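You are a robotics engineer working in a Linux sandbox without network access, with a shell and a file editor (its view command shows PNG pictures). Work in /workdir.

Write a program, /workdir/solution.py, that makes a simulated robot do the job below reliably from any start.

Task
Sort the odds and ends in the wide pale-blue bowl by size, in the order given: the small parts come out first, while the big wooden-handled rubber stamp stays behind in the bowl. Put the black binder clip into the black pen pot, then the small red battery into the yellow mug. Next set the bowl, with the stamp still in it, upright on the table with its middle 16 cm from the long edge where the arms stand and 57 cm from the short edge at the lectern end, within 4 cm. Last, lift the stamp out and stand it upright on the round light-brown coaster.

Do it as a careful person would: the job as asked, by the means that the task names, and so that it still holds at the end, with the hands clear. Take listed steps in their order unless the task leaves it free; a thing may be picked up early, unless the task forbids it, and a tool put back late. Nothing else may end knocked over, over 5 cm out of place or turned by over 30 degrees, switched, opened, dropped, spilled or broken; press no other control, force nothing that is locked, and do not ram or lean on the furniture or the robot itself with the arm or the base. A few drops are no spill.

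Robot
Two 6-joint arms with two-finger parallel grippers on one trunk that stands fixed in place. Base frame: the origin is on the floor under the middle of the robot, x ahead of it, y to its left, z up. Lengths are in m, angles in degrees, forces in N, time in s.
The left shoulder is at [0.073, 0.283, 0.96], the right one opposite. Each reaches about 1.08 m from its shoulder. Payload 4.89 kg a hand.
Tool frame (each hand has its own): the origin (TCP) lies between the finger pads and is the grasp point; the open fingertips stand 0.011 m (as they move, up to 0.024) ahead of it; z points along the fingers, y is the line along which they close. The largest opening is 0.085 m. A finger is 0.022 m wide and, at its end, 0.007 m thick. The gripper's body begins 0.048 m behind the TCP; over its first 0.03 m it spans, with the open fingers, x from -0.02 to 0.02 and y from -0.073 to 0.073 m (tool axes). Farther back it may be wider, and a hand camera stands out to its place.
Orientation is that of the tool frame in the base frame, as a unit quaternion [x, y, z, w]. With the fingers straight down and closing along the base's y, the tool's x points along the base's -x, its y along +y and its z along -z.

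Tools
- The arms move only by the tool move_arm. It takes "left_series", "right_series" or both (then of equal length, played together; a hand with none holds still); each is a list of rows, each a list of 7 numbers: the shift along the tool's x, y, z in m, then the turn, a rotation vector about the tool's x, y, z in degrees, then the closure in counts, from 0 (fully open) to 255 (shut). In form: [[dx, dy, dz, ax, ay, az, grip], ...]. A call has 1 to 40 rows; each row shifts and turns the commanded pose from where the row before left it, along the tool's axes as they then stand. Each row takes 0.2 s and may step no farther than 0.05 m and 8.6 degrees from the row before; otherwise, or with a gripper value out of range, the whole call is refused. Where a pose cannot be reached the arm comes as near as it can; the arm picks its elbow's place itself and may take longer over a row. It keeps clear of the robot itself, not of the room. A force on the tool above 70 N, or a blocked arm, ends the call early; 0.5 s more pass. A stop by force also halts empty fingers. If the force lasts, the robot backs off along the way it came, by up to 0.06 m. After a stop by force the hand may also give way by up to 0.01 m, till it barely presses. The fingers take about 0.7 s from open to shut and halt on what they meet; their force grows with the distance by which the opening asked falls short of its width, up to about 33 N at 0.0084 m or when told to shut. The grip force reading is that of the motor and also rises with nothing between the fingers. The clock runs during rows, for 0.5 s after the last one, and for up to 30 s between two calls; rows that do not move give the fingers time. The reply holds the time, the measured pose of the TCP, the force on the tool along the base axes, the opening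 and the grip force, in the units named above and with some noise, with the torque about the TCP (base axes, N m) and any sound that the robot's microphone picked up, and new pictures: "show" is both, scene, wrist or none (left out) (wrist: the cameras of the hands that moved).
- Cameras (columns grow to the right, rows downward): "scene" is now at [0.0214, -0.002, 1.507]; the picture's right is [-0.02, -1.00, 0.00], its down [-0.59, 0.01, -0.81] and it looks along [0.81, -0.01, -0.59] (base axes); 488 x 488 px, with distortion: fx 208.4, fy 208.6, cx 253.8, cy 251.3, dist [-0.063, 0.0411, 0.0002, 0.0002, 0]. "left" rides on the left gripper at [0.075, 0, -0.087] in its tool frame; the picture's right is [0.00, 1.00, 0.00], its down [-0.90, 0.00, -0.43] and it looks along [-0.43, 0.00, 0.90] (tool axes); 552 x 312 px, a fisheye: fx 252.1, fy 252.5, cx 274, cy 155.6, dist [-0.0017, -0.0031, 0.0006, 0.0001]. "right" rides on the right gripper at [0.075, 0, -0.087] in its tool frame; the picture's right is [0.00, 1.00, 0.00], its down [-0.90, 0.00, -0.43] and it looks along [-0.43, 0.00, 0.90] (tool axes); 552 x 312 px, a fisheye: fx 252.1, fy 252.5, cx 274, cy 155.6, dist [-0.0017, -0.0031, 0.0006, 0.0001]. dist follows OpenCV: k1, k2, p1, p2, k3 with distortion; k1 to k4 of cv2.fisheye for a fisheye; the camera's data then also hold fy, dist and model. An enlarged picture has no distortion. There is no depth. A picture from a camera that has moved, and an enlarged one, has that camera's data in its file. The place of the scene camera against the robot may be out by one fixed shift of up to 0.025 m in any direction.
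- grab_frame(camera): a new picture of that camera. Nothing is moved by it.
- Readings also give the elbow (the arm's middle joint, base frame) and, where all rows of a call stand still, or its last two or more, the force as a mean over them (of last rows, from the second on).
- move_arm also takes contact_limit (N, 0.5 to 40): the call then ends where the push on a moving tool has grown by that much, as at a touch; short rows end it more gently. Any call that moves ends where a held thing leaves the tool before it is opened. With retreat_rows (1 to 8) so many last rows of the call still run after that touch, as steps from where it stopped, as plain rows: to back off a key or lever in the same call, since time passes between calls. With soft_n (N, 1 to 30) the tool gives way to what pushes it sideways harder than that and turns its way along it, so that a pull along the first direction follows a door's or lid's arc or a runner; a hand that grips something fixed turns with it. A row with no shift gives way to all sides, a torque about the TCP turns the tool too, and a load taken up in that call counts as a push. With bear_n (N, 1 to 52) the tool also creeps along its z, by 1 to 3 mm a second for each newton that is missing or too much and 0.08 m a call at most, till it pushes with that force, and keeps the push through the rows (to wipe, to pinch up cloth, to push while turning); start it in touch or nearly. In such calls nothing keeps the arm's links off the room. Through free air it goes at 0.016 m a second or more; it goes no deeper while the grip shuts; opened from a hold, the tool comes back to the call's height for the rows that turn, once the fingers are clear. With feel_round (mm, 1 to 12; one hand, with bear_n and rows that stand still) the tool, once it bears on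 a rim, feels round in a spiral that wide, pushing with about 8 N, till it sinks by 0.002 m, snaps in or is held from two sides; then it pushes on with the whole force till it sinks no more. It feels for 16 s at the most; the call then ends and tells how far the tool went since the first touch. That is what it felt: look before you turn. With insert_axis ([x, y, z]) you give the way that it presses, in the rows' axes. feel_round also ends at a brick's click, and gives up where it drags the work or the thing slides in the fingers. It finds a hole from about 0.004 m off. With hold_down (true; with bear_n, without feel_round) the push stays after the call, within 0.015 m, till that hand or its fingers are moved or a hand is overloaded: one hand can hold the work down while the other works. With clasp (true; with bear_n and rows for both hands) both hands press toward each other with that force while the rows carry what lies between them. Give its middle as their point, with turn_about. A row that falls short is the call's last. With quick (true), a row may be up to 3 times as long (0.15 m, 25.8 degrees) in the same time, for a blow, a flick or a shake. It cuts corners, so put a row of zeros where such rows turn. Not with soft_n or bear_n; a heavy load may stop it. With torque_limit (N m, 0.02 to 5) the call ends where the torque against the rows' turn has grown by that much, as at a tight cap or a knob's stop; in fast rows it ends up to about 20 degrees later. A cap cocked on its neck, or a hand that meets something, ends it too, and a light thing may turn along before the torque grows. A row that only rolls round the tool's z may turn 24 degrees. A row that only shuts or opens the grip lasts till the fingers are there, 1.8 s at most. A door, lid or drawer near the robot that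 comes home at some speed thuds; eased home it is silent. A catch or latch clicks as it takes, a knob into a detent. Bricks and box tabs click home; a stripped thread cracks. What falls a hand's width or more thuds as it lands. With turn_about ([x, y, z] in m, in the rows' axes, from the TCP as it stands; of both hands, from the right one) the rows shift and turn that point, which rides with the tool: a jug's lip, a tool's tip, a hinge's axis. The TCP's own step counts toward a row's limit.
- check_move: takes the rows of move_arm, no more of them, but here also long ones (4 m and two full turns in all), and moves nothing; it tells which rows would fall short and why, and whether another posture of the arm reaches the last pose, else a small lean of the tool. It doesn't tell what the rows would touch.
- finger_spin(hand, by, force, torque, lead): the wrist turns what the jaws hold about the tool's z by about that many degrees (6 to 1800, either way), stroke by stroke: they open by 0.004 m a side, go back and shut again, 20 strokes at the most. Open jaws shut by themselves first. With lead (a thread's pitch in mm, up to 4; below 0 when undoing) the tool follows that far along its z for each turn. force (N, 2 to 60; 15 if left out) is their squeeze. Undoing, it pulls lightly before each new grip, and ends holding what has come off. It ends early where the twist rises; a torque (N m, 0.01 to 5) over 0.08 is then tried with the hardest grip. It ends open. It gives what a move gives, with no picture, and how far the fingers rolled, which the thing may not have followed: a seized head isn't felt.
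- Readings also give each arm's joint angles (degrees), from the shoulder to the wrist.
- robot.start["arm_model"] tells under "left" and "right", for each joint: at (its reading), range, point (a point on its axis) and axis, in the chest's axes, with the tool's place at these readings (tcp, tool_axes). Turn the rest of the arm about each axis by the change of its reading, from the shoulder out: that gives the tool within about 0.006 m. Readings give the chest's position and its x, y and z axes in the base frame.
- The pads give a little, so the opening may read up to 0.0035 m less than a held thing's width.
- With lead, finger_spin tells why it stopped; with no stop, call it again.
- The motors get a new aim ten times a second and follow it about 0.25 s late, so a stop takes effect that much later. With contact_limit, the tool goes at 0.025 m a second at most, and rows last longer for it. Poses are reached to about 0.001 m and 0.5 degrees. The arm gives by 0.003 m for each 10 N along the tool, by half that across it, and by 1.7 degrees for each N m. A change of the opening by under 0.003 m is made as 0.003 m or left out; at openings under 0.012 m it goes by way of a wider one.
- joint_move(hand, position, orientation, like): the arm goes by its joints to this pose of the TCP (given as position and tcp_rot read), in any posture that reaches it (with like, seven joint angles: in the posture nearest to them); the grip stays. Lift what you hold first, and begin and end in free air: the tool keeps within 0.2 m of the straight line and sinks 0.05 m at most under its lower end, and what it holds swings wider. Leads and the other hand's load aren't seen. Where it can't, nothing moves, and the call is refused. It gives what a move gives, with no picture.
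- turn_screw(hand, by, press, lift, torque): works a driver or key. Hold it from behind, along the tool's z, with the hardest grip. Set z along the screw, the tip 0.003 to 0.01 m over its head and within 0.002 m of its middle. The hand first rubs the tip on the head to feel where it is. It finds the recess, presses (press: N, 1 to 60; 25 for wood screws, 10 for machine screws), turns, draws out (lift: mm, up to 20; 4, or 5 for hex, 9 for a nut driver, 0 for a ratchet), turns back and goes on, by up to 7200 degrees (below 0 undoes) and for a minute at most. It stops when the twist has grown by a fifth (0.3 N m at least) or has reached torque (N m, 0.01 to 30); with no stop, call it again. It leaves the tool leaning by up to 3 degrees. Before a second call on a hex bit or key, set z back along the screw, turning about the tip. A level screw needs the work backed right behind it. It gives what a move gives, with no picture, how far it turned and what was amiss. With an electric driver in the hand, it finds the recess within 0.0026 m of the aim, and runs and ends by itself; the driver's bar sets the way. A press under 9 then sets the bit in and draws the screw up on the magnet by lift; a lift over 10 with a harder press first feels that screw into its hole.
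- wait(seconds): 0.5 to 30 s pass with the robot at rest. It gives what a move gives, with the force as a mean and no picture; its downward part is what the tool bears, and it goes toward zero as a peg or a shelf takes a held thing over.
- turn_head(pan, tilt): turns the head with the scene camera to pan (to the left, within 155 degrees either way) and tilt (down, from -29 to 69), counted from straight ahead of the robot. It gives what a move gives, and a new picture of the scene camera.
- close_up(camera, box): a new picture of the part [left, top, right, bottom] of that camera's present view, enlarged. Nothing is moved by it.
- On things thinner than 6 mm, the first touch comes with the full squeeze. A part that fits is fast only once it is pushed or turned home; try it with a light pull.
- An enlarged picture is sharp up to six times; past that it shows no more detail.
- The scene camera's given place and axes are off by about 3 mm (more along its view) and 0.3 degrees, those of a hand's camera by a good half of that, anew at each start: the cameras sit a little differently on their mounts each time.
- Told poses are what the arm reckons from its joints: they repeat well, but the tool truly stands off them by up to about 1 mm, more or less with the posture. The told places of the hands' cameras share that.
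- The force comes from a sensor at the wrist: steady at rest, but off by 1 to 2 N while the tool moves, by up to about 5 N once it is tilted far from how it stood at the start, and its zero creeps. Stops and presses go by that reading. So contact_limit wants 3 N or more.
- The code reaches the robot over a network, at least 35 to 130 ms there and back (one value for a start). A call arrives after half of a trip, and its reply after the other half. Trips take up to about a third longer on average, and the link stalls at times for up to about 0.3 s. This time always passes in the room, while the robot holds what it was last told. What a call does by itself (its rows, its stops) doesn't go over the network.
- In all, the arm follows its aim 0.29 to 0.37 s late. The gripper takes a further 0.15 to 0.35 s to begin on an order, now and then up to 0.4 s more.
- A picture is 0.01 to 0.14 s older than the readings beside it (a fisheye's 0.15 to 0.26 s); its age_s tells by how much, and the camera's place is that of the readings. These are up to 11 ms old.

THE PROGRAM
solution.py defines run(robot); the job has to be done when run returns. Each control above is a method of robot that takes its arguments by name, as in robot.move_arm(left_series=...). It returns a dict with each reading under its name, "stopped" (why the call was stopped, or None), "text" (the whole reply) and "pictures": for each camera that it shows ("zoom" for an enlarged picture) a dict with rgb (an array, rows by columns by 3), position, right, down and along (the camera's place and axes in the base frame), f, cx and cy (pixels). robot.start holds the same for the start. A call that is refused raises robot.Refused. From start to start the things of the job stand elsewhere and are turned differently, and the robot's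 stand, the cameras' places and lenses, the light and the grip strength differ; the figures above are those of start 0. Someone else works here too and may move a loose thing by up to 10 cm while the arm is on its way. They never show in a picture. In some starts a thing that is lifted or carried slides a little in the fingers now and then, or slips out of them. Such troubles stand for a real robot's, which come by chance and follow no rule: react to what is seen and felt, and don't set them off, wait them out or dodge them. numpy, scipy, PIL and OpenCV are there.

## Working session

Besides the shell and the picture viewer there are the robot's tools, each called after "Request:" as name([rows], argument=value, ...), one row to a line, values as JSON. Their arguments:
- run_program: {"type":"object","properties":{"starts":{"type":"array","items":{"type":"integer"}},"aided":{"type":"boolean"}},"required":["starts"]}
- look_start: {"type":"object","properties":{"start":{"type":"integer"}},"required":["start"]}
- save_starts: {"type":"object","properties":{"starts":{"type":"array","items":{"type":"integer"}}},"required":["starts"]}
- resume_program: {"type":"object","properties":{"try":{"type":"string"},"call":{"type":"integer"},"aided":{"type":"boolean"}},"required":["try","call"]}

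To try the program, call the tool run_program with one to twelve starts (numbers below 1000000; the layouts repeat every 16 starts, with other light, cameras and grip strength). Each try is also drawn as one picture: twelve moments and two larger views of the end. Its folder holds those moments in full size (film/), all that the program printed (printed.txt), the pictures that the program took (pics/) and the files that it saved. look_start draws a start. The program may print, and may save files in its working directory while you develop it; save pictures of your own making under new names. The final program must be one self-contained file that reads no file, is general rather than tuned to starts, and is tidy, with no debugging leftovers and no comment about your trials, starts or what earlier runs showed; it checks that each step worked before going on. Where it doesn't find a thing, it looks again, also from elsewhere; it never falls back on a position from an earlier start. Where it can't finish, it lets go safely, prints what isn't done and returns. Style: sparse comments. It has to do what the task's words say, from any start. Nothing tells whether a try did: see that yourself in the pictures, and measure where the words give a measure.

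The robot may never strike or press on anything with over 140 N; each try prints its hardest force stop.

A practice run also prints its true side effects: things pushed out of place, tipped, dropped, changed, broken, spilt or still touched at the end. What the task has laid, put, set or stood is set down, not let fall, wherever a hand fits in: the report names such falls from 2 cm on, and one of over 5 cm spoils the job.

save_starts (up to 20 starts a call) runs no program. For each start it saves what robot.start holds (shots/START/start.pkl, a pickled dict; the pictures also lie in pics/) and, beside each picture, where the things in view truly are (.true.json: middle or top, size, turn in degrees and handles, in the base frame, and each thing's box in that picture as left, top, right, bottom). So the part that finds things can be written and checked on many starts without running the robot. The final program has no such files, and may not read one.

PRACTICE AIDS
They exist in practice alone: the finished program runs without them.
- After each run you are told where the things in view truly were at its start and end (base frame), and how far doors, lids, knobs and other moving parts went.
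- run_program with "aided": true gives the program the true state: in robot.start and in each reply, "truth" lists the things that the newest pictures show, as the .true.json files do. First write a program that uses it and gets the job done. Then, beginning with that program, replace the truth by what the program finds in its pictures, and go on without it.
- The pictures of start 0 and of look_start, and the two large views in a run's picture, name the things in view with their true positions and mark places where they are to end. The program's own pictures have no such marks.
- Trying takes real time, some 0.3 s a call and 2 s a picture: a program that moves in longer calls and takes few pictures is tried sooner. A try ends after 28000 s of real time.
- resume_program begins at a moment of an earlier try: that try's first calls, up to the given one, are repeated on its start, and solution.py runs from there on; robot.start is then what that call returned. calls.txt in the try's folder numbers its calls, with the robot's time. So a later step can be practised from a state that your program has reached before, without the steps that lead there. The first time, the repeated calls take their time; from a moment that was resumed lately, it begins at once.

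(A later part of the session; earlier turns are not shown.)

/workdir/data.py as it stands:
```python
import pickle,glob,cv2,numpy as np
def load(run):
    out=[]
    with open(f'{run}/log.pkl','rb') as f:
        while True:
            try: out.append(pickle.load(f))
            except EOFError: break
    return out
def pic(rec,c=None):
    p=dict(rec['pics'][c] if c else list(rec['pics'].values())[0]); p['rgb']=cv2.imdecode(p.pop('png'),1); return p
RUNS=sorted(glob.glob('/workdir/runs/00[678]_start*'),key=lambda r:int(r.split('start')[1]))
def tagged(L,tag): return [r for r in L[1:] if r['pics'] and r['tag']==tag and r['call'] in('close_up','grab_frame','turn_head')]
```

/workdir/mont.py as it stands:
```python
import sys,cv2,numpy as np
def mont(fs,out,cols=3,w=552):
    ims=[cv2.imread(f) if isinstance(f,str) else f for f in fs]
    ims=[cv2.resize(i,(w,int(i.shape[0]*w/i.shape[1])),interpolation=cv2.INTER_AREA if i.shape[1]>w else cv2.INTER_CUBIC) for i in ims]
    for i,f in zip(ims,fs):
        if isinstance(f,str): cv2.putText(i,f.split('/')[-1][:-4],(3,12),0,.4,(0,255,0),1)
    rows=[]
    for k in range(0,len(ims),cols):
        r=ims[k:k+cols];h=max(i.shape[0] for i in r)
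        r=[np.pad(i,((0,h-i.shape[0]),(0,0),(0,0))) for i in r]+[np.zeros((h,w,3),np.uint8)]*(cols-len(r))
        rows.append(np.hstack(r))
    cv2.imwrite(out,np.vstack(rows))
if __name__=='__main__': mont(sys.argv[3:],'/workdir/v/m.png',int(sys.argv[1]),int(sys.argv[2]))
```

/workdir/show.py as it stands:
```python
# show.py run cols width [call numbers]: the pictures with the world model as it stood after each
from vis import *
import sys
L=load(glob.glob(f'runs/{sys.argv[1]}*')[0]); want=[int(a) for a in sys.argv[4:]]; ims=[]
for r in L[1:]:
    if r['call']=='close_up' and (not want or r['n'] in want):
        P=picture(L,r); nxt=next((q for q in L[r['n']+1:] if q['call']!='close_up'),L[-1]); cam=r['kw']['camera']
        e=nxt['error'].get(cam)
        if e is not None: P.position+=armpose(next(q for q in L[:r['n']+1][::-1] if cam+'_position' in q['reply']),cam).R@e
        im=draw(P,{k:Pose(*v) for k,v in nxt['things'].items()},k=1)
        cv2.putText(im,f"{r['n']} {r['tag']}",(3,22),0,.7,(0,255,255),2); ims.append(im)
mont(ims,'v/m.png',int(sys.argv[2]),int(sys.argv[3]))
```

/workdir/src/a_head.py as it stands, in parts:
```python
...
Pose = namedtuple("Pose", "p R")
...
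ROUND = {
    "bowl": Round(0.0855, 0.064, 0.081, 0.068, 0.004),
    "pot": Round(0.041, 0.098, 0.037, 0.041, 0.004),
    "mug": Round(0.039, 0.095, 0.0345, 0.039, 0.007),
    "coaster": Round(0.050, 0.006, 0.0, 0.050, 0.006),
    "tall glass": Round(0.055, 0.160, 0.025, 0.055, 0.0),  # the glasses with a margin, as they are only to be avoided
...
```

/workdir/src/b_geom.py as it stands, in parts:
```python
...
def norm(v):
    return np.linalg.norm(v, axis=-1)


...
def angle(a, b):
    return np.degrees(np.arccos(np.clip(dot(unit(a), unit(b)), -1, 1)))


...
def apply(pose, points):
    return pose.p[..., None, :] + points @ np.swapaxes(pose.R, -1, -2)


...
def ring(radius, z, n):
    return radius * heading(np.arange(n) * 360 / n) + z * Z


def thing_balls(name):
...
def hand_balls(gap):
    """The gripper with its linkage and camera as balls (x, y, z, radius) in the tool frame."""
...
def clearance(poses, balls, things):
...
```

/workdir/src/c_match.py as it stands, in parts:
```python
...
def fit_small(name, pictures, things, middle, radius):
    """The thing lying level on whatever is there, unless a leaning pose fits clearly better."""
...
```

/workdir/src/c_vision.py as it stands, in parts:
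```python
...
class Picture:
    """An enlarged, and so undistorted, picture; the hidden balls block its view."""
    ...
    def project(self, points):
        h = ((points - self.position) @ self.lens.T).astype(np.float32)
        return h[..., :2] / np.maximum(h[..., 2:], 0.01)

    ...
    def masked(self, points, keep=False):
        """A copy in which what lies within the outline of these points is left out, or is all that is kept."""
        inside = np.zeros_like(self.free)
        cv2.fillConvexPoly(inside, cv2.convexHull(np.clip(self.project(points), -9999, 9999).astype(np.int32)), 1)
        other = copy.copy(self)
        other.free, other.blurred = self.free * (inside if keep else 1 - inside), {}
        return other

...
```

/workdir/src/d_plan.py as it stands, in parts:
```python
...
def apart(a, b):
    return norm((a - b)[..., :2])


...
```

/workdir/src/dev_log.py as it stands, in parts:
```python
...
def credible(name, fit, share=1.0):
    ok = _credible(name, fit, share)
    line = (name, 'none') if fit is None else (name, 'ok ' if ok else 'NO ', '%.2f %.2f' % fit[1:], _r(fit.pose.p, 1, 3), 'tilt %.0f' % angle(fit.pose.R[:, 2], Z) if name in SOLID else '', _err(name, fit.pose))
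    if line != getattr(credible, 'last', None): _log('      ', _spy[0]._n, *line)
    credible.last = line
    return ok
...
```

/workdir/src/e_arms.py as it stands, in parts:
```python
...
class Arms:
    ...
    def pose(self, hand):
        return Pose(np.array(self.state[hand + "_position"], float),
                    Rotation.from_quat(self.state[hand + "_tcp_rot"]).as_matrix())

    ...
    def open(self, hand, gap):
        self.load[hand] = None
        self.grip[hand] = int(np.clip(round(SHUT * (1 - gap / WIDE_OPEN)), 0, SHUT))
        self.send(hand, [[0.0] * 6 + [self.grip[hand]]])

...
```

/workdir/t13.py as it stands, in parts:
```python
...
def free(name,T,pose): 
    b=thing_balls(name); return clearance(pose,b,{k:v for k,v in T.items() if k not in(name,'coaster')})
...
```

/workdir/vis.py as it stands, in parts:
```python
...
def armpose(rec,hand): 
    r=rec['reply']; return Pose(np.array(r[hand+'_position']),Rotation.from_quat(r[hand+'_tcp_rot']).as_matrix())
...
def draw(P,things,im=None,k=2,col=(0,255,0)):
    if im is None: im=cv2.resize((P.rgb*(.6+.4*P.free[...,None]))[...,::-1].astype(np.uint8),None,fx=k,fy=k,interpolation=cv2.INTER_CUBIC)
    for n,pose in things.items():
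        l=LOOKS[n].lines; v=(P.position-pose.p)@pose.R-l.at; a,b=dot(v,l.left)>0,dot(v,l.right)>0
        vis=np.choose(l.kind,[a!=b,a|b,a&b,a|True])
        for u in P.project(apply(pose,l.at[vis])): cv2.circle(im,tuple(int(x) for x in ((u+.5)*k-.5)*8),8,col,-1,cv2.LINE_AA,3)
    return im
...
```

```bash
cd /workdir && python show.py 013_start23 2 700 15 17 21 27; cat vis.py t8.py
```

```text
import time
from data import *
from mont import mont
for f in ['a_head','b_geom','c_vision','c_match','d_plan']: exec(open(f'/workdir/src/{f}.py').read())
from tplan import things_of
np.set_printoptions(precision=1,suppress=True,linewidth=160)
def armpose(rec,hand): 
    r=rec['reply']; return Pose(np.array(r[hand+'_position']),Rotation.from_quat(r[hand+'_tcp_rot']).as_matrix())
def picture(L,rec):
    cam=rec['kw']['camera']; hid=()
    if cam!='scene':
        for q in L[:rec['n']+1][::-1]:
            if cam+'_position' in q['reply']: break
        b=hand_balls(q['reply'][cam+'_finger_gap']); b=b[b[:,0]<.05]; hid=np.column_stack([apply(armpose(q,cam),b[:,:3]),b[:,3]])
    return Picture(pic(rec),hid)
def draw(P,things,im=None,k=2,col=(0,255,0)):
    if im is None: im=cv2.resize((P.rgb*(.6+.4*P.free[...,None]))[...,::-1].astype(np.uint8),None,fx=k,fy=k,interpolation=cv2.INTER_CUBIC)
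    for n,pose in things.items():
        l=LOOKS[n].lines; v=(P.position-pose.p)@pose.R-l.at; a,b=dot(v,l.left)>0,dot(v,l.right)>0
        vis=np.choose(l.kind,[a!=b,a|b,a&b,a|True])
        for u in P.project(apply(pose,l.at[vis])): cv2.circle(im,tuple(int(x) for x in ((u+.5)*k-.5)*8),8,col,-1,cv2.LINE_AA,3)
    return im
def edgeim(P):
    m=np.clip(norm(P.edges),0,1); return (np.dstack([m,m,m])*255).astype(np.uint8)
from vis import *
def pics(run,ns):
    L=load(glob.glob(f'runs/{run}')[0]); out=[]
    for n in ns:
        r=L[n]; P=picture(L,r); cam=r['kw']['camera']; e=r['error'].get(cam)
        if e is not None: P.position+=armpose(next(q for q in L[:n+1][::-1] if cam+'_position' in q['reply']),cam).R@e
        out.append(P)
    return L,out
if __name__=='__main__':
    L,A=pics('012_start23',[133,135]); print(L[135]['truth']['stamp'], [ (r['reply']['left_position']) for r in (L[126],L[127])])
    fa=search(LOOKS['stamp'],A,lying('stamp',disc(on_table([.84,.39]),.04,.005),np.array([turn(Z,y)@turn(X,90.) for y in np.arange(0,360,15.)])),0.004,RESTS,12); print(fa)
    M,B=pics('012_start22',[157,159]); print(M[159]['truth']['stamp'], [ (r['reply']['left_position']) for r in (M[101],M[102])])
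    turns=np.array([turn(Z,y)@turn(Y,105.) for y in np.arange(0,360,15.)])
    fb=search(LOOKS['stamp'],B,lying('stamp',disc(on_table([1.09,.2]),.05,.005),turns),.004,FREE,12); print(fb, angle(fb.pose.R[:,2],Z))
    ims=[]
    for Ps,f in((A,fa),(B,fb)):
        for P in Ps:
            im=draw(P,{'stamp':f.pose},k=3); c=(P.project(middle_of('stamp',f.pose))*3).astype(int); im=cv2.copyMakeBorder(im,400,400,400,400,0)
            ims.append(im[c[1]+400-360:c[1]+400+360,c[0]+400-360:c[0]+400+360])
    mont(ims,'v/m.png',2,720)
```

View /workdir/v/m.png

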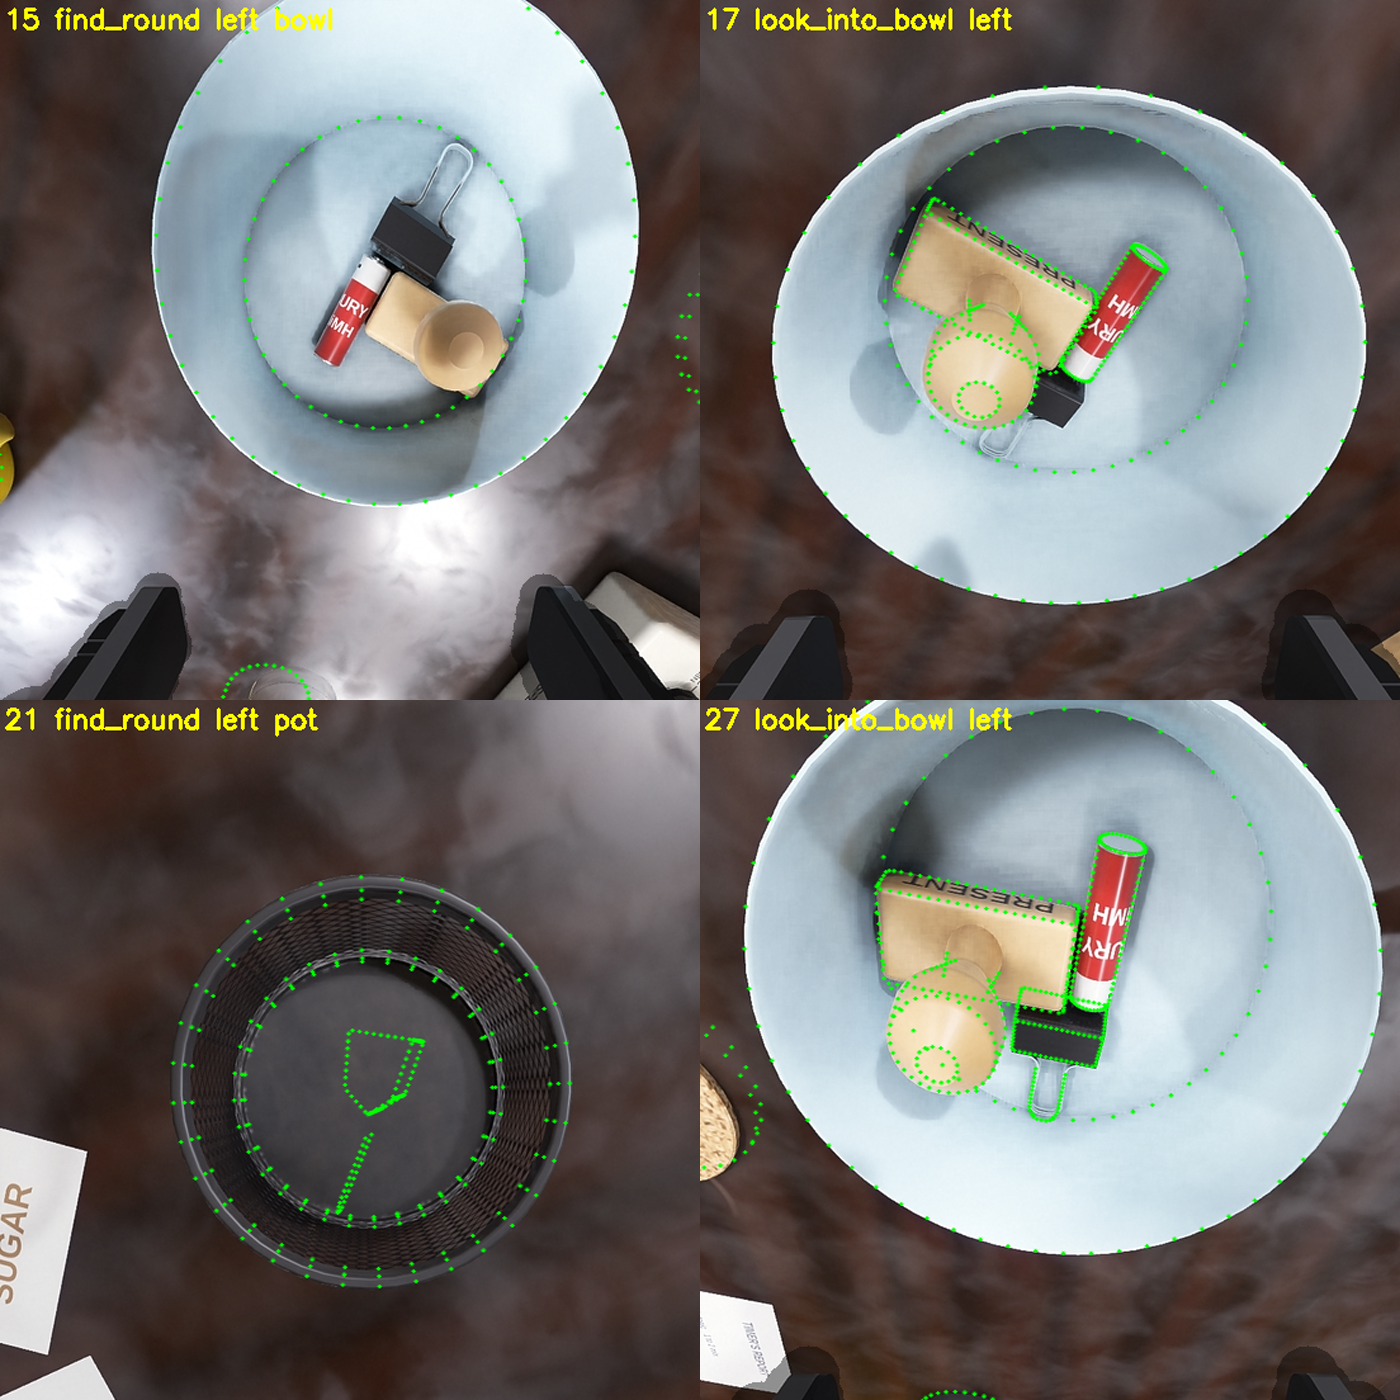

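```bash
cd /workdir && cat data.py && ls runs && cat > mkset.py <<'E'
# mkset.py: cases for bowl / pot / mug checks from the logged runs -> sets/*.pkl (raw picture data)
from vis import *
import pickle,os,sys
os.makedirs('sets',exist_ok=True)
def raw(L,n):
    r=L[n]; cam=r['kw']['camera']; q=next(q for q in L[:n+1][::-1] if cam+'_position' in q['reply'])
    nxt=next((q for q in L[n+1:] if q['call']!='close_up'),L[-1])
    return dict(pic=r['pics']['zoom'],tool=tuple(armpose(q,cam)),gap=q['reply'][cam+'_finger_gap'],err=nxt['error'].get(cam),n=n),nxt
for d in sorted(glob.glob('runs/*')):
    name=os.path.basename(d)
    if name<'011' or os.path.exists(f'sets/{name}.pkl') or not os.path.exists(d+'/log.pkl'): continue
    L=load(d); cases=[]; prev=None
    for r in L[1:]:
        if r['call']!='close_up' or r['kw']['camera']=='scene': continue
        tag=r['tag'].split()
        if not tag: continue
        p,nxt=raw(L,r['n'])
        if tag[0]=='find_round' and tag[-1] in('pot','mug'): cases.append(dict(kind=tag[-1],pics=[p],things=nxt['things'],truth=r['truth']))
        if tag[0]=='look_into_bowl' and prev: cases.append(dict(kind='bowl',pics=[prev,p],things=nxt['things'],truth=r['truth']))
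        if tag[0]=='look_at' and prevtag[0]=='look_at': cases.append(dict(kind='open',name=tag[-1],pics=[prev,p],things=nxt['things'],truth=r['truth']))
        prev,prevtag=p,tag
    pickle.dump(cases,open(f'sets/{name}.pkl','wb')); print(name,len(cases))
E
python mkset.py
```

```text
import pickle,glob,cv2,numpy as np
def load(run):
    out=[]
    with open(f'{run}/log.pkl','rb') as f:
        while True:
            try: out.append(pickle.load(f))
            except EOFError: break
    return out
def pic(rec,c=None):
    p=dict(rec['pics'][c] if c else list(rec['pics'].values())[0]); p['rgb']=cv2.imdecode(p.pop('png'),1); return p
RUNS=sorted(glob.glob('/workdir/runs/00[678]_start*'),key=lambda r:int(r.split('start')[1]))
def tagged(L,tag): return [r for r in L[1:] if r['pics'] and r['tag']==tag and r['call'] in('close_up','grab_frame','turn_head')]
002_start0
003_start0
004_start0
005_start0
006_start0
007_start1
007_start2
007_start3
007_start4
007_start5
007_start6
008_start10
008_start11
008_start12
008_start13
008_start14
008_start15
008_start7
008_start8
008_start9
009_start0
010_start0
010_start11
010_start4
011_start0
011_start11
011_start4
012_start17
012_start18
012_start19
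012_start21
012_start22
012_start23
012_start24
012_start25
012_start26
012_start28
012_start29
012_start30
013_start22
013_start23
013_start29
013_start4
011_start0 10
011_start11 10
011_start4 10
012_start17 11
012_start18 10
012_start19 10
012_start21 10
012_start22 125
012_start23 29
012_start24 12
012_start25 13
012_start26 10
012_start28 11
012_start29 13
012_start30 11
013_start22 10
013_start23 10
013_start29 11
013_start4 10
```

```bash
cd /workdir && cat > reg.py <<'E'
from vis import *
import pickle,os,sys
def P_of(p):
    d=dict(p['pic']); d['rgb']=cv2.imdecode(d.pop('png'),1); tool=Pose(*p['tool']); b=hand_balls(p['gap'])
    P=Picture(d,np.column_stack([apply(tool,b[:,:3]),b[:,3]]))
    if p['err'] is not None: P.position+=tool.R@p['err']
    return P
def cases(kind,pat='*',most=6):
    for f in sorted(glob.glob(f'sets/{pat}.pkl')):
        for c in [c for c in pickle.load(open(f,'rb')) if c['kind']==kind][:most]:
            c['id']=f"{os.path.basename(f)[:-4].replace('_start','/')}#{c['pics'][-1]['n']}"; c['things']={k:Pose(*v) for k,v in c['things'].items()}
            yield c
def centre(name,pose): return apply(pose,np.array([{'clip':[0,.0145,0],'stamp':[0,0,.0385]}.get(name,[0,0,0.])]))[0]
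def inside(c,name,vessel):
    t=c['truth']
    return name in t and vessel in c['things'] and apart(np.array(t[name]['centre']),c['things'][vessel].p)<ROUND[vessel].radius and t[name]['centre'][2]<.82
E
cat > t16.py <<'E'
from reg import *
kind=sys.argv[1]; name={'pot':'clip','mug':'battery'}[kind]; ims=[]
for c in cases(kind,most=3):
    P=P_of(c['pics'][0]); at=c['things'][kind].p; shape=ROUND[kind]
    floor=P.masked(at+ring(shape.inner-.003,shape.floor,24),keep=True)
    fit=fit_small(name,[floor],c['things'],at,.03)
    print(c['id'],inside(c,name,kind),'%.2f %.2f'%fit[1:],'tilt %.0f'%angle(fit.pose.R[:,2],Z),'room %.1f'%(1e3*clearance(fit.pose,thing_balls(name),{kind:c['things'][kind]})),(fit.pose.p-at)*1e3)
    if inside(c,name,kind):
        im=draw(P,{name:fit.pose},k=1); u=P.project(at).astype(int); im=cv2.copyMakeBorder(im,200,200,200,200,0)[u[1]+80:u[1]+320,u[0]+80:u[0]+320].copy(); cv2.putText(im,c['id'],(3,15),0,.5,(0,255,255),1); ims.append(im)
mont(ims,f'v/{kind}.png',6,260)
E
python t16.py pot & python t16.py mug > /tmp/mug.txt; wait; cat /tmp/mug.txt
```

```text
011/0#15 False 0.08 0.94 tilt 101 room -3.9 [-27.5  13.3  17.1]
011/0#33 True 0.71 0.75 tilt 0 room 0.5 [ 1.7 -6.  12.5]
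011/11#14 False 0.33 1.00 tilt 92 room -3.8 [  2.2 -32.7  23. ]
011/11#32 True 0.63 1.00 tilt 0 room 5.1 [ 6.  -8.6 12.5]
011/4#15 False 0.20 1.00 tilt 96 room -4.0 [ 12.1 -27.8  36.6]
011/4#33 True 0.63 1.00 tilt 0 room 2.5 [ 7.5 -2.9 12.5]
012/17#14 False 0.08 1.00 tilt 0 room -3.6 [-12.7  23.3  12.5]
012/17#16 False 0.21 1.00 tilt 98 room -4.0 [ -2.3 -33.1  25.5]
012/17#34 True 0.66 1.00 tilt 9 room -3.3 [ 0.   1.5 21.2]
012/18#15 False 0.12 1.00 tilt 101 room -4.0 [-17.5  26.8  17.1]
012/18#33 True 0.35 0.99 tilt 101 room 13.8 [-0.2 -5.5 17.1]
012/19#14 False 0.06 0.99 tilt 101 room -4.0 [-13.4  27.1  17.1]
012/19#32 True 0.59 1.00 tilt 0 room 3.6 [ 5.2 -7.  12.5]
012/21#14 False 0.21 1.00 tilt 96 room -3.9 [-14.2  20.2  32.3]
012/21#32 True 0.64 1.00 tilt 0 room 3.9 [-8.8 -6.6 12.5]
012/22#13 False 0.22 1.00 tilt 96 room -4.0 [ 24.2 -21.6  25.9]
012/22#31 True 0.42 1.00 tilt 101 room 7.8 [-7.7  8.4 17.1]
012/23#13 False 0.14 1.00 tilt 101 room -3.8 [  1.4 -27.1  17.1]
012/23#21 False 0.07 1.00 tilt 101 room -3.9 [-15.8  23.6  17.1]
012/23#36 False 0.10 1.00 tilt 101 room -4.0 [ -4.1 -29.3  17.1]
012/24#13 False 0.12 1.00 tilt 101 room -3.7 [-24.1 -19.2  17.1]
012/24#15 False 0.11 1.00 tilt 101 room -4.0 [-18.7 -21.8  17.1]
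012/24#33 True 0.68 1.00 tilt 0 room 2.7 [-0.  -7.8 12.5]
012/25#14 False 0.36 1.00 tilt 92 room -4.0 [ -0.1 -33.7  15.6]
012/25#33 True 0.64 1.00 tilt 93 room -3.9 [27.1 12.  25.8]
012/26#13 False 0.38 1.00 tilt 94 room -4.0 [ -8.2 -31.1  19.3]
012/26#32 True 0.64 1.00 tilt 0 room 2.9 [ 0.1 -7.4 12.5]
012/28#13 False 0.29 1.00 tilt 93 room -4.0 [  0.7 -31.8  31.5]
012/28#15 False 0.26 1.00 tilt 97 room -4.0 [  6.1 -29.8  34.1]
012/28#34 True 0.48 1.00 tilt 101 room -2.4 [-20.4  17.2  17.1]
012/29#14 False 0.03 0.99 tilt 101 room -3.9 [-18.1  24.   17.1]
012/29#32 True 0.57 1.00 tilt 0 room 1.8 [ 1.7 -6.1 12.5]
012/30#14 False 0.32 1.00 tilt 95 room -3.9 [ 22.4 -22.6  21.9]
012/30#16 False 0.33 1.00 tilt 97 room -4.0 [  3.7 -31.   27.1]
012/30#34 True 0.52 0.96 tilt 101 room 3.9 [ 15.5 -10.6  17.1]
013/22#14 False 0.21 0.99 tilt 96 room -4.0 [ 21.3 -22.2  34.1]
013/22#32 True 0.66 1.00 tilt 0 room 3.2 [ 4.1 -7.6 12.5]
013/23#13 False 0.14 1.00 tilt 101 room -4.0 [  4.7 -30.   17.1]
013/23#21 False 0.34 1.00 tilt 97 room -3.8 [ -1.5 -30.1  29.9]
013/29#13 False 0.03 0.99 tilt 101 room -3.9 [-17.2  25.3  17.1]
013/29#32 True 0.67 1.00 tilt 0 room 2.8 [ 7.7 -1.9 12.5]
013/4#14 False 0.21 1.00 tilt 95 room -4.0 [ -0.4 -30.6  29.2]
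013/4#33 True 0.62 1.00 tilt 0 room 5.2 [  1.1 -11.   12.5]
011/0#37 False 0.15 0.46 tilt 0 room -6.9 [-14.6  29.7  14.2]
011/0#55 True 0.62 0.78 tilt 0 room 4.6 [-8.4  7.1 14.2]
011/11#35 False 0.17 0.46 tilt 0 room -8.9 [-24.8  19.8  14.2]
011/11#53 True 0.63 0.70 tilt 0 room -6.7 [17.6 -2.6 14.2]
011/4#36 False 0.17 0.46 tilt 0 room -7.8 [ 27.  -14.6  14.2]
011/4#54 True 0.64 0.80 tilt 0 room 6.7 [-4.7 -1.8 14.2]
012/17#38 False 0.16 0.43 tilt 0 room -9.4 [ 7.4 29.5 14.2]
012/17#57 True 0.68 0.84 tilt 0 room 0.9 [-9.6  1.6 14.2]
012/18#37 False 0.26 0.46 tilt 0 room -7.2 [-28.9  15.5  14.2]
012/18#55 True 0.58 0.64 tilt 0 room -8.1 [  7.  -18.1  14.2]
012/19#34 False 0.31 0.46 tilt 21 room -14.2 [-28.6  19.1  32.5]
012/19#54 True 0.69 0.74 tilt 0 room 1.3 [-10.1   0.   14.2]
012/21#35 False 0.20 0.46 tilt 0 room -8.7 [-29.6  10.   14.2]
012/21#55 True 0.63 0.64 tilt 0 room -6.9 [ -9.4 -12.   14.2]
012/22#35 False 0.23 0.46 tilt 0 room -8.4 [-30.   12.   14.2]
012/22#67 True 0.75 0.56 tilt 0 room -9.4 [ -9.  -15.3  14.2]
012/23#58 False 0.20 0.45 tilt 0 room -9.4 [-25.1  19.4  14.2]
012/23#90 True 0.80 0.76 tilt 0 room -8.0 [ -3.6 -18.9  14.2]
012/24#37 False 0.14 0.44 tilt 0 room -7.8 [-20.5  24.7  14.2]
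012/24#39 False 0.20 0.46 tilt 0 room -7.0 [-32.8   3.5  14.2]
012/24#57 True 0.55 0.53 tilt 0 room 4.2 [ 4.3  1.9 14.2]
012/25#37 False 0.21 0.46 tilt 0 room -9.3 [ 27.4 -16.5  14.2]
012/25#55 True 0.65 0.84 tilt 0 room 5.5 [-7.3 -2.5 14.2]
012/26#35 False 0.14 0.46 tilt 0 room -7.5 [-31.1  11.8  14.2]
012/26#53 True 0.66 0.79 tilt 0 room 5.0 [-3.7  4.2 14.2]
012/28#38 False 0.26 0.40 tilt 0 room -8.7 [ 26.9 -16.4  14.2]
012/28#56 True 0.65 0.81 tilt 0 room 4.8 [ 1.5 -3.1 14.2]
012/29#36 False 0.29 0.39 tilt 0 room -9.4 [22.9 22.1 14.2]
012/29#67 True 0.61 0.73 tilt 0 room 3.8 [ 3.2  6.2 14.2]
012/30#38 False 0.15 0.46 tilt 0 room -7.9 [-19.3  25.5  14.2]
012/30#56 True 0.65 0.71 tilt 0 room 0.1 [-5.5 -6.1 14.2]
013/22#35 False 0.23 0.46 tilt 0 room -8.5 [-31.8  16.5  14.2]
013/22#53 True 0.56 0.49 tilt 0 room 2.8 [10.7 -2.4 14.2]
013/23#23 False 0.26 0.46 tilt 4 room -8.5 [-33.2  18.   10.1]
013/23#43 True 0.81 0.65 tilt 0 room -8.6 [-11.4 -12.8  14.2]
013/29#35 False 0.19 0.38 tilt 0 room -7.3 [ -5.5 -28.9  14.2]
013/29#53 True 0.69 0.75 tilt 0 room 7.6 [-3.3  2.6 14.2]
013/4#36 False 0.20 0.46 tilt 0 room -9.4 [ 27.1 -16.7  14.2]
013/4#55 True 0.66 0.79 tilt 0 room 7.0 [-2.8 -2.8 14.2]
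```

View /workdir/v/pot.png

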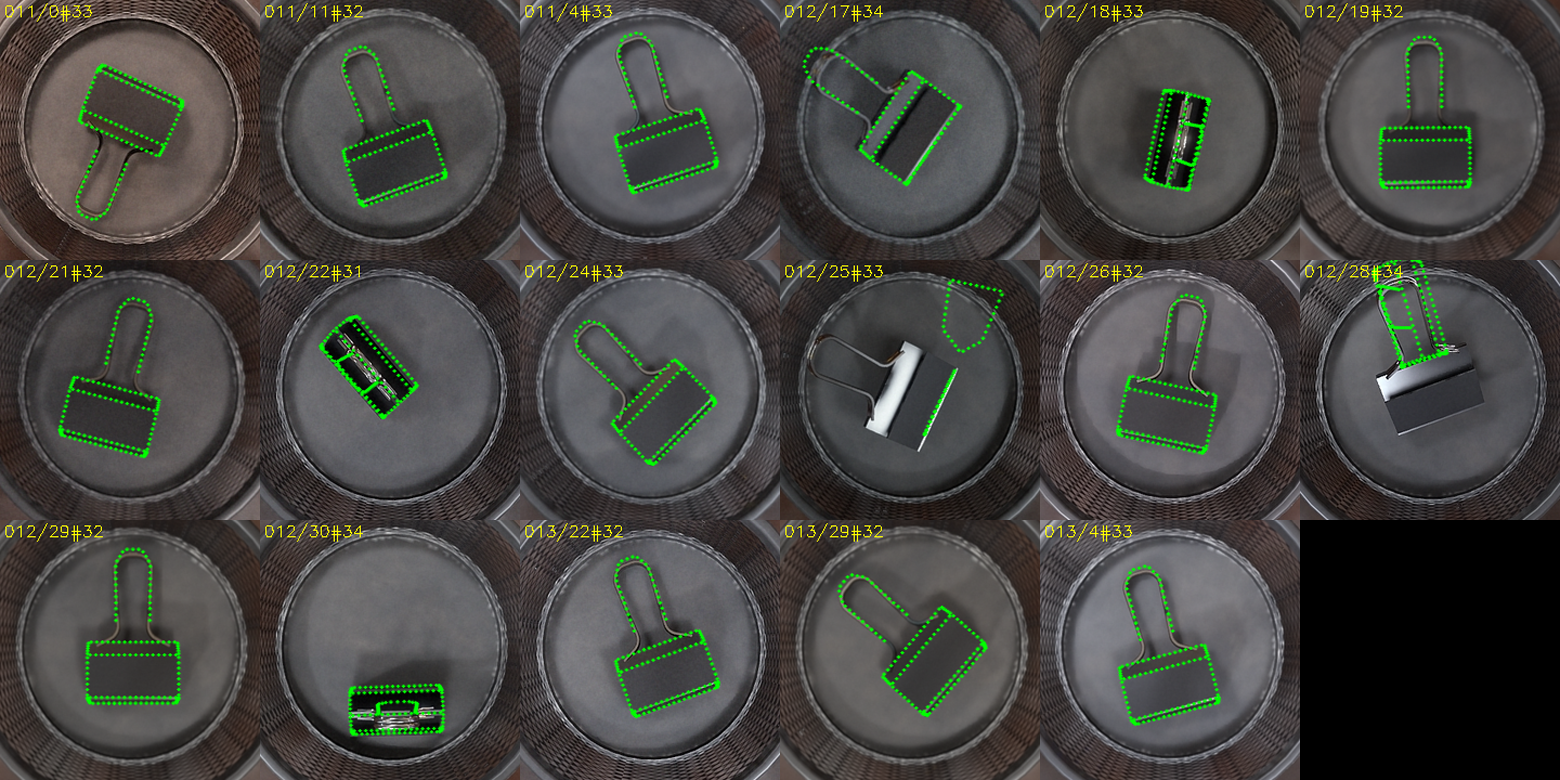

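```bash
cd /workdir && cat > t17.py <<'E'
from reg import *
for kind in ('pot','mug'):
  name={'pot':'clip','mug':'battery'}[kind]; R={True:[],False:[]}; ims=[]
  for c in cases(kind,most=3):
    P=P_of(c['pics'][0]); at=c['things'][kind].p; shape=ROUND[kind]
    floor=P.masked(at+ring(shape.inner-.007,shape.floor,24),keep=True).masked(at+ring(shape.inner-.003,shape.height,24),keep=True)
    mm=norm(at-P.position)/P.f*1e3
    e=norm(P.edges)
    v=((e*floor.free).sum()*mm, (np.maximum(e-.2,0)*floor.free).sum()*mm,(P.colours['red']*floor.free).sum()*mm*mm, floor.free.sum()*mm*mm)
    R[bool(inside(c,name,kind))].append(v)
    if kind=='mug':
        im=draw(floor,{},k=1); u=P.project(at).astype(int); im=cv2.copyMakeBorder(im,200,200,200,200,0)[u[1]+80:u[1]+320,u[0]+80:u[0]+320].copy(); cv2.putText(im,c['id'],(3,15),0,.5,(0,255,255),1); ims.append(im)
  for k in R:
    print(kind,k); 
    for row in np.array(R[k]).T: print('   ',np.sort(row).round().astype(int))
mont(ims,'v/mug.png',8,190)
E
python t17.py
```

```text
pot True
    [554 564 599 631 645 649 663 688 699 700 702 806 830 857 867 878 955]
    [338 379 407 415 428 430 442 446 450 472 487 526 533 546 555 586 614]
    [0 0 0 0 0 0 0 0 0 0 0 0 0 0 0 0 0]
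    [3148 3149 3153 3154 3155 3157 3159 3162 3162 3162 3163 3164 3165 3168 3169 3175 3178]
pot False
    [113 127 136 160 165 173 177 183 184 187 214 220 233 247 261 265 292 301 319 330 336 386 428 473 557 563]
    [ 10  15  17  19  20  20  22  23  26  28  30  31  35  35  42  42  46  50  56  62  65  84 109 129 177 179]
    [0 0 0 0 0 0 0 0 0 0 0 0 0 0 0 0 0 0 0 0 0 0 0 0 0 0]
    [3050 3061 3065 3075 3126 3129 3143 3158 3162 3165 3168 3174 3175 3183 3185 3187 3207 3214 3219 3235 3243 3253 3310 3354 3389 3788]
mug True
    [526 551 584 597 616 616 627 629 632 637 651 693 693 696 699 708 710 713 752]
    [348 357 387 396 399 406 411 420 430 441 448 468 469 469 473 485 489 500 502]
    [288 309 330 342 347 362 369 392 409 413 421 422 452 465 470 477 479 489 503]
    [2701 2709 2710 2714 2715 2717 2719 2719 2721 2721 2725 2727 2729 2731 2732 2735 2736 2736 2739]
mug False
    [235 240 253 262 279 298 304 311 316 316 330 332 343 362 374 378 379 439 452 490]
    [ 78  81  91 108 115 115 116 117 119 119 124 127 129 140 150 151 157 172 177 214]
    [0 0 0 0 0 0 0 0 0 0 0 0 0 0 0 0 0 0 0 0]
    [2604 2652 2656 2660 2660 2665 2670 2678 2683 2686 2687 2691 2693 2701 2726 2731 2741 2742 2743 2750]
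```

View /workdir/v/mug.png

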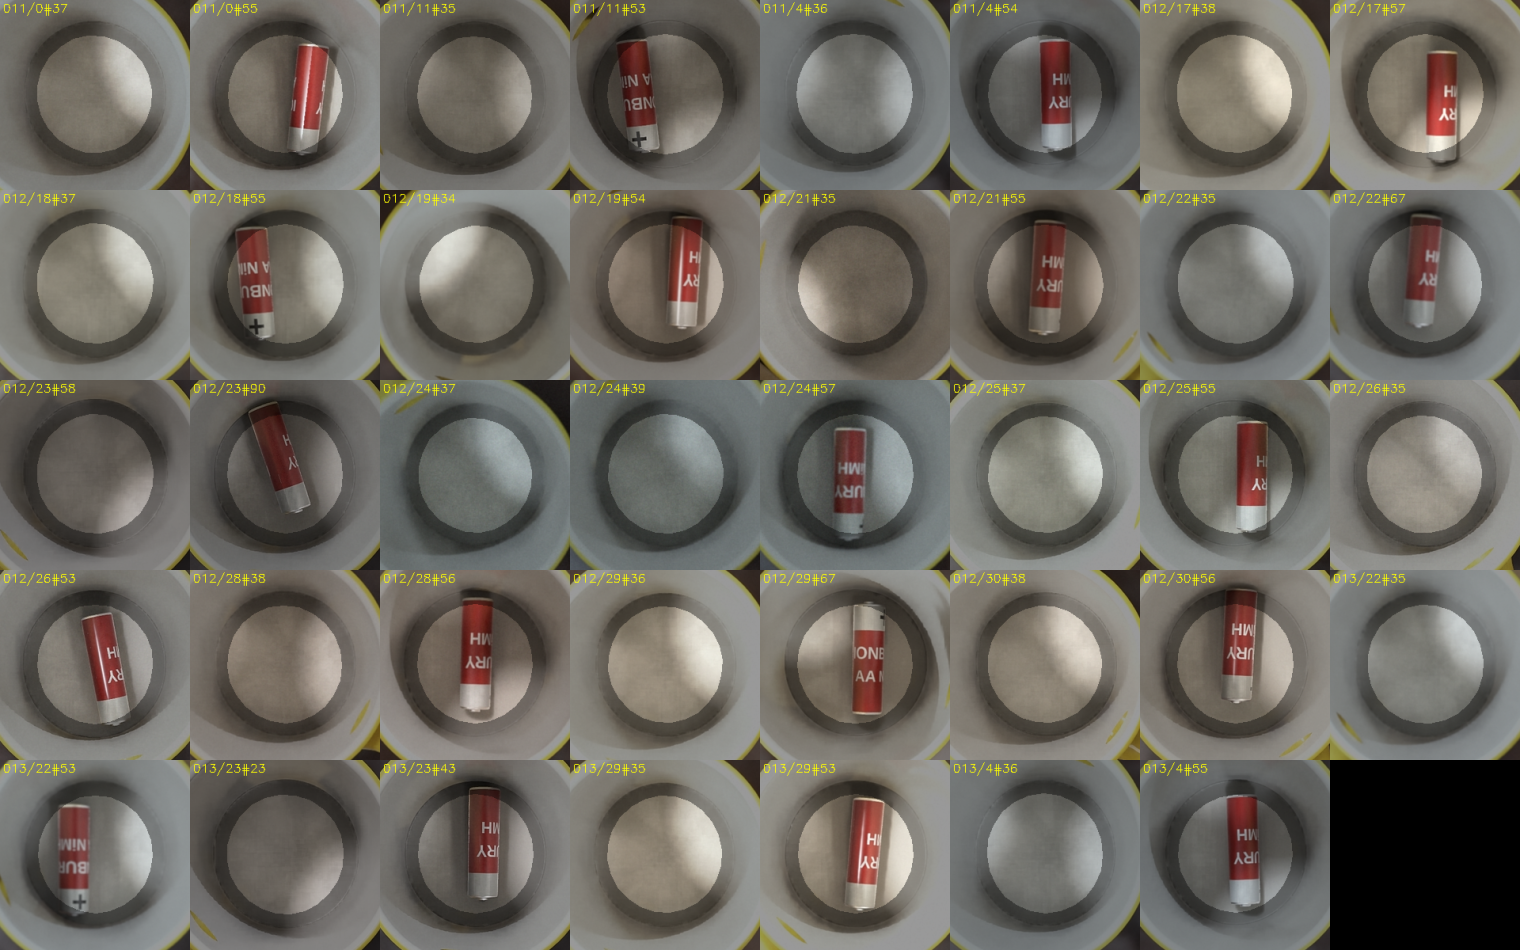

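```bash
cd /workdir && cat > t17.py <<'E'
from reg import *
for kind in ('pot','mug'):
  name={'pot':'clip','mug':'battery'}[kind]; R={True:[],False:[]}; ims=[]
  for c in cases(kind,most=3):
    P=P_of(c['pics'][0]); at=c['things'][kind].p; shape=ROUND[kind]
    floor=P.masked(at+ring(shape.inner-.007,shape.floor,24),keep=True).masked(at+ring(shape.inner-.003,shape.height,24),keep=True)
    mm=norm(at-P.position)/P.f*1e3
    e=norm(P.edges)
    v=[((e>t)*floor.free).sum()*mm for t in(.5,.65,.8,.9)]
    R[bool(inside(c,name,kind))].append(v)
  for k in R:
    print(kind,k); 
    for row in np.array(R[k]).T: print('   ',np.sort(row).round().astype(int))
E
python t17.py
```

```text
pot True
    [399 426 481 501 528 532 541 542 551 554 570 610 632 655 674 684 735]
    [359 382 433 452 466 467 474 480 481 483 498 534 549 558 567 592 608]
    [318 361 396 399 403 407 409 415 418 426 430 449 463 505 512 523 524]
    [288 336 345 347 368 370 377 379 384 405 409 410 415 447 449 463 463]
pot False
    [  2   3   4   6   7   8   8  11  11  12  12  14  17  22  22  29  29  30  30  32  38  42  56  72  93 102]
    [ 0  0  0  0  0  0  0  0  1  1  2  3  3  4  4  7  9 11 12 13 15 19 25 26 27 27]
    [ 0  0  0  0  0  0  0  0  0  0  0  0  0  0  0  0  0  1  1  1  5  5  6  6 16 25]
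    [ 0  0  0  0  0  0  0  0  0  0  0  0  0  0  0  0  0  0  0  0  0  1  2  3  3 25]
mug True
    [465 487 492 493 495 515 523 548 552 553 585 589 595 595 601 639 639 642 680]
    [354 366 387 388 398 419 439 440 450 466 470 473 502 510 514 517 521 529 573]
    [272 300 329 342 346 359 360 364 366 376 389 402 410 411 432 455 460 463 521]
    [206 274 283 307 315 317 319 324 329 329 335 345 365 369 377 390 405 420 440]
mug False
    [ 79  86 114 118 129 130 137 146 159 159 159 166 168 173 177 183 186 203 221 250]
    [ 21  29  31  33  35  38  44  48  54  54  55  56  67  74  78  79  90  96  99 102]
    [ 2  4  4  6  8  8  9  9 10 10 10 12 16 17 18 23 26 30 33 34]
    [ 0  0  0  0  0  0  1  1  1  2  2  3  3  4  6  6 10 13 13 16]
```

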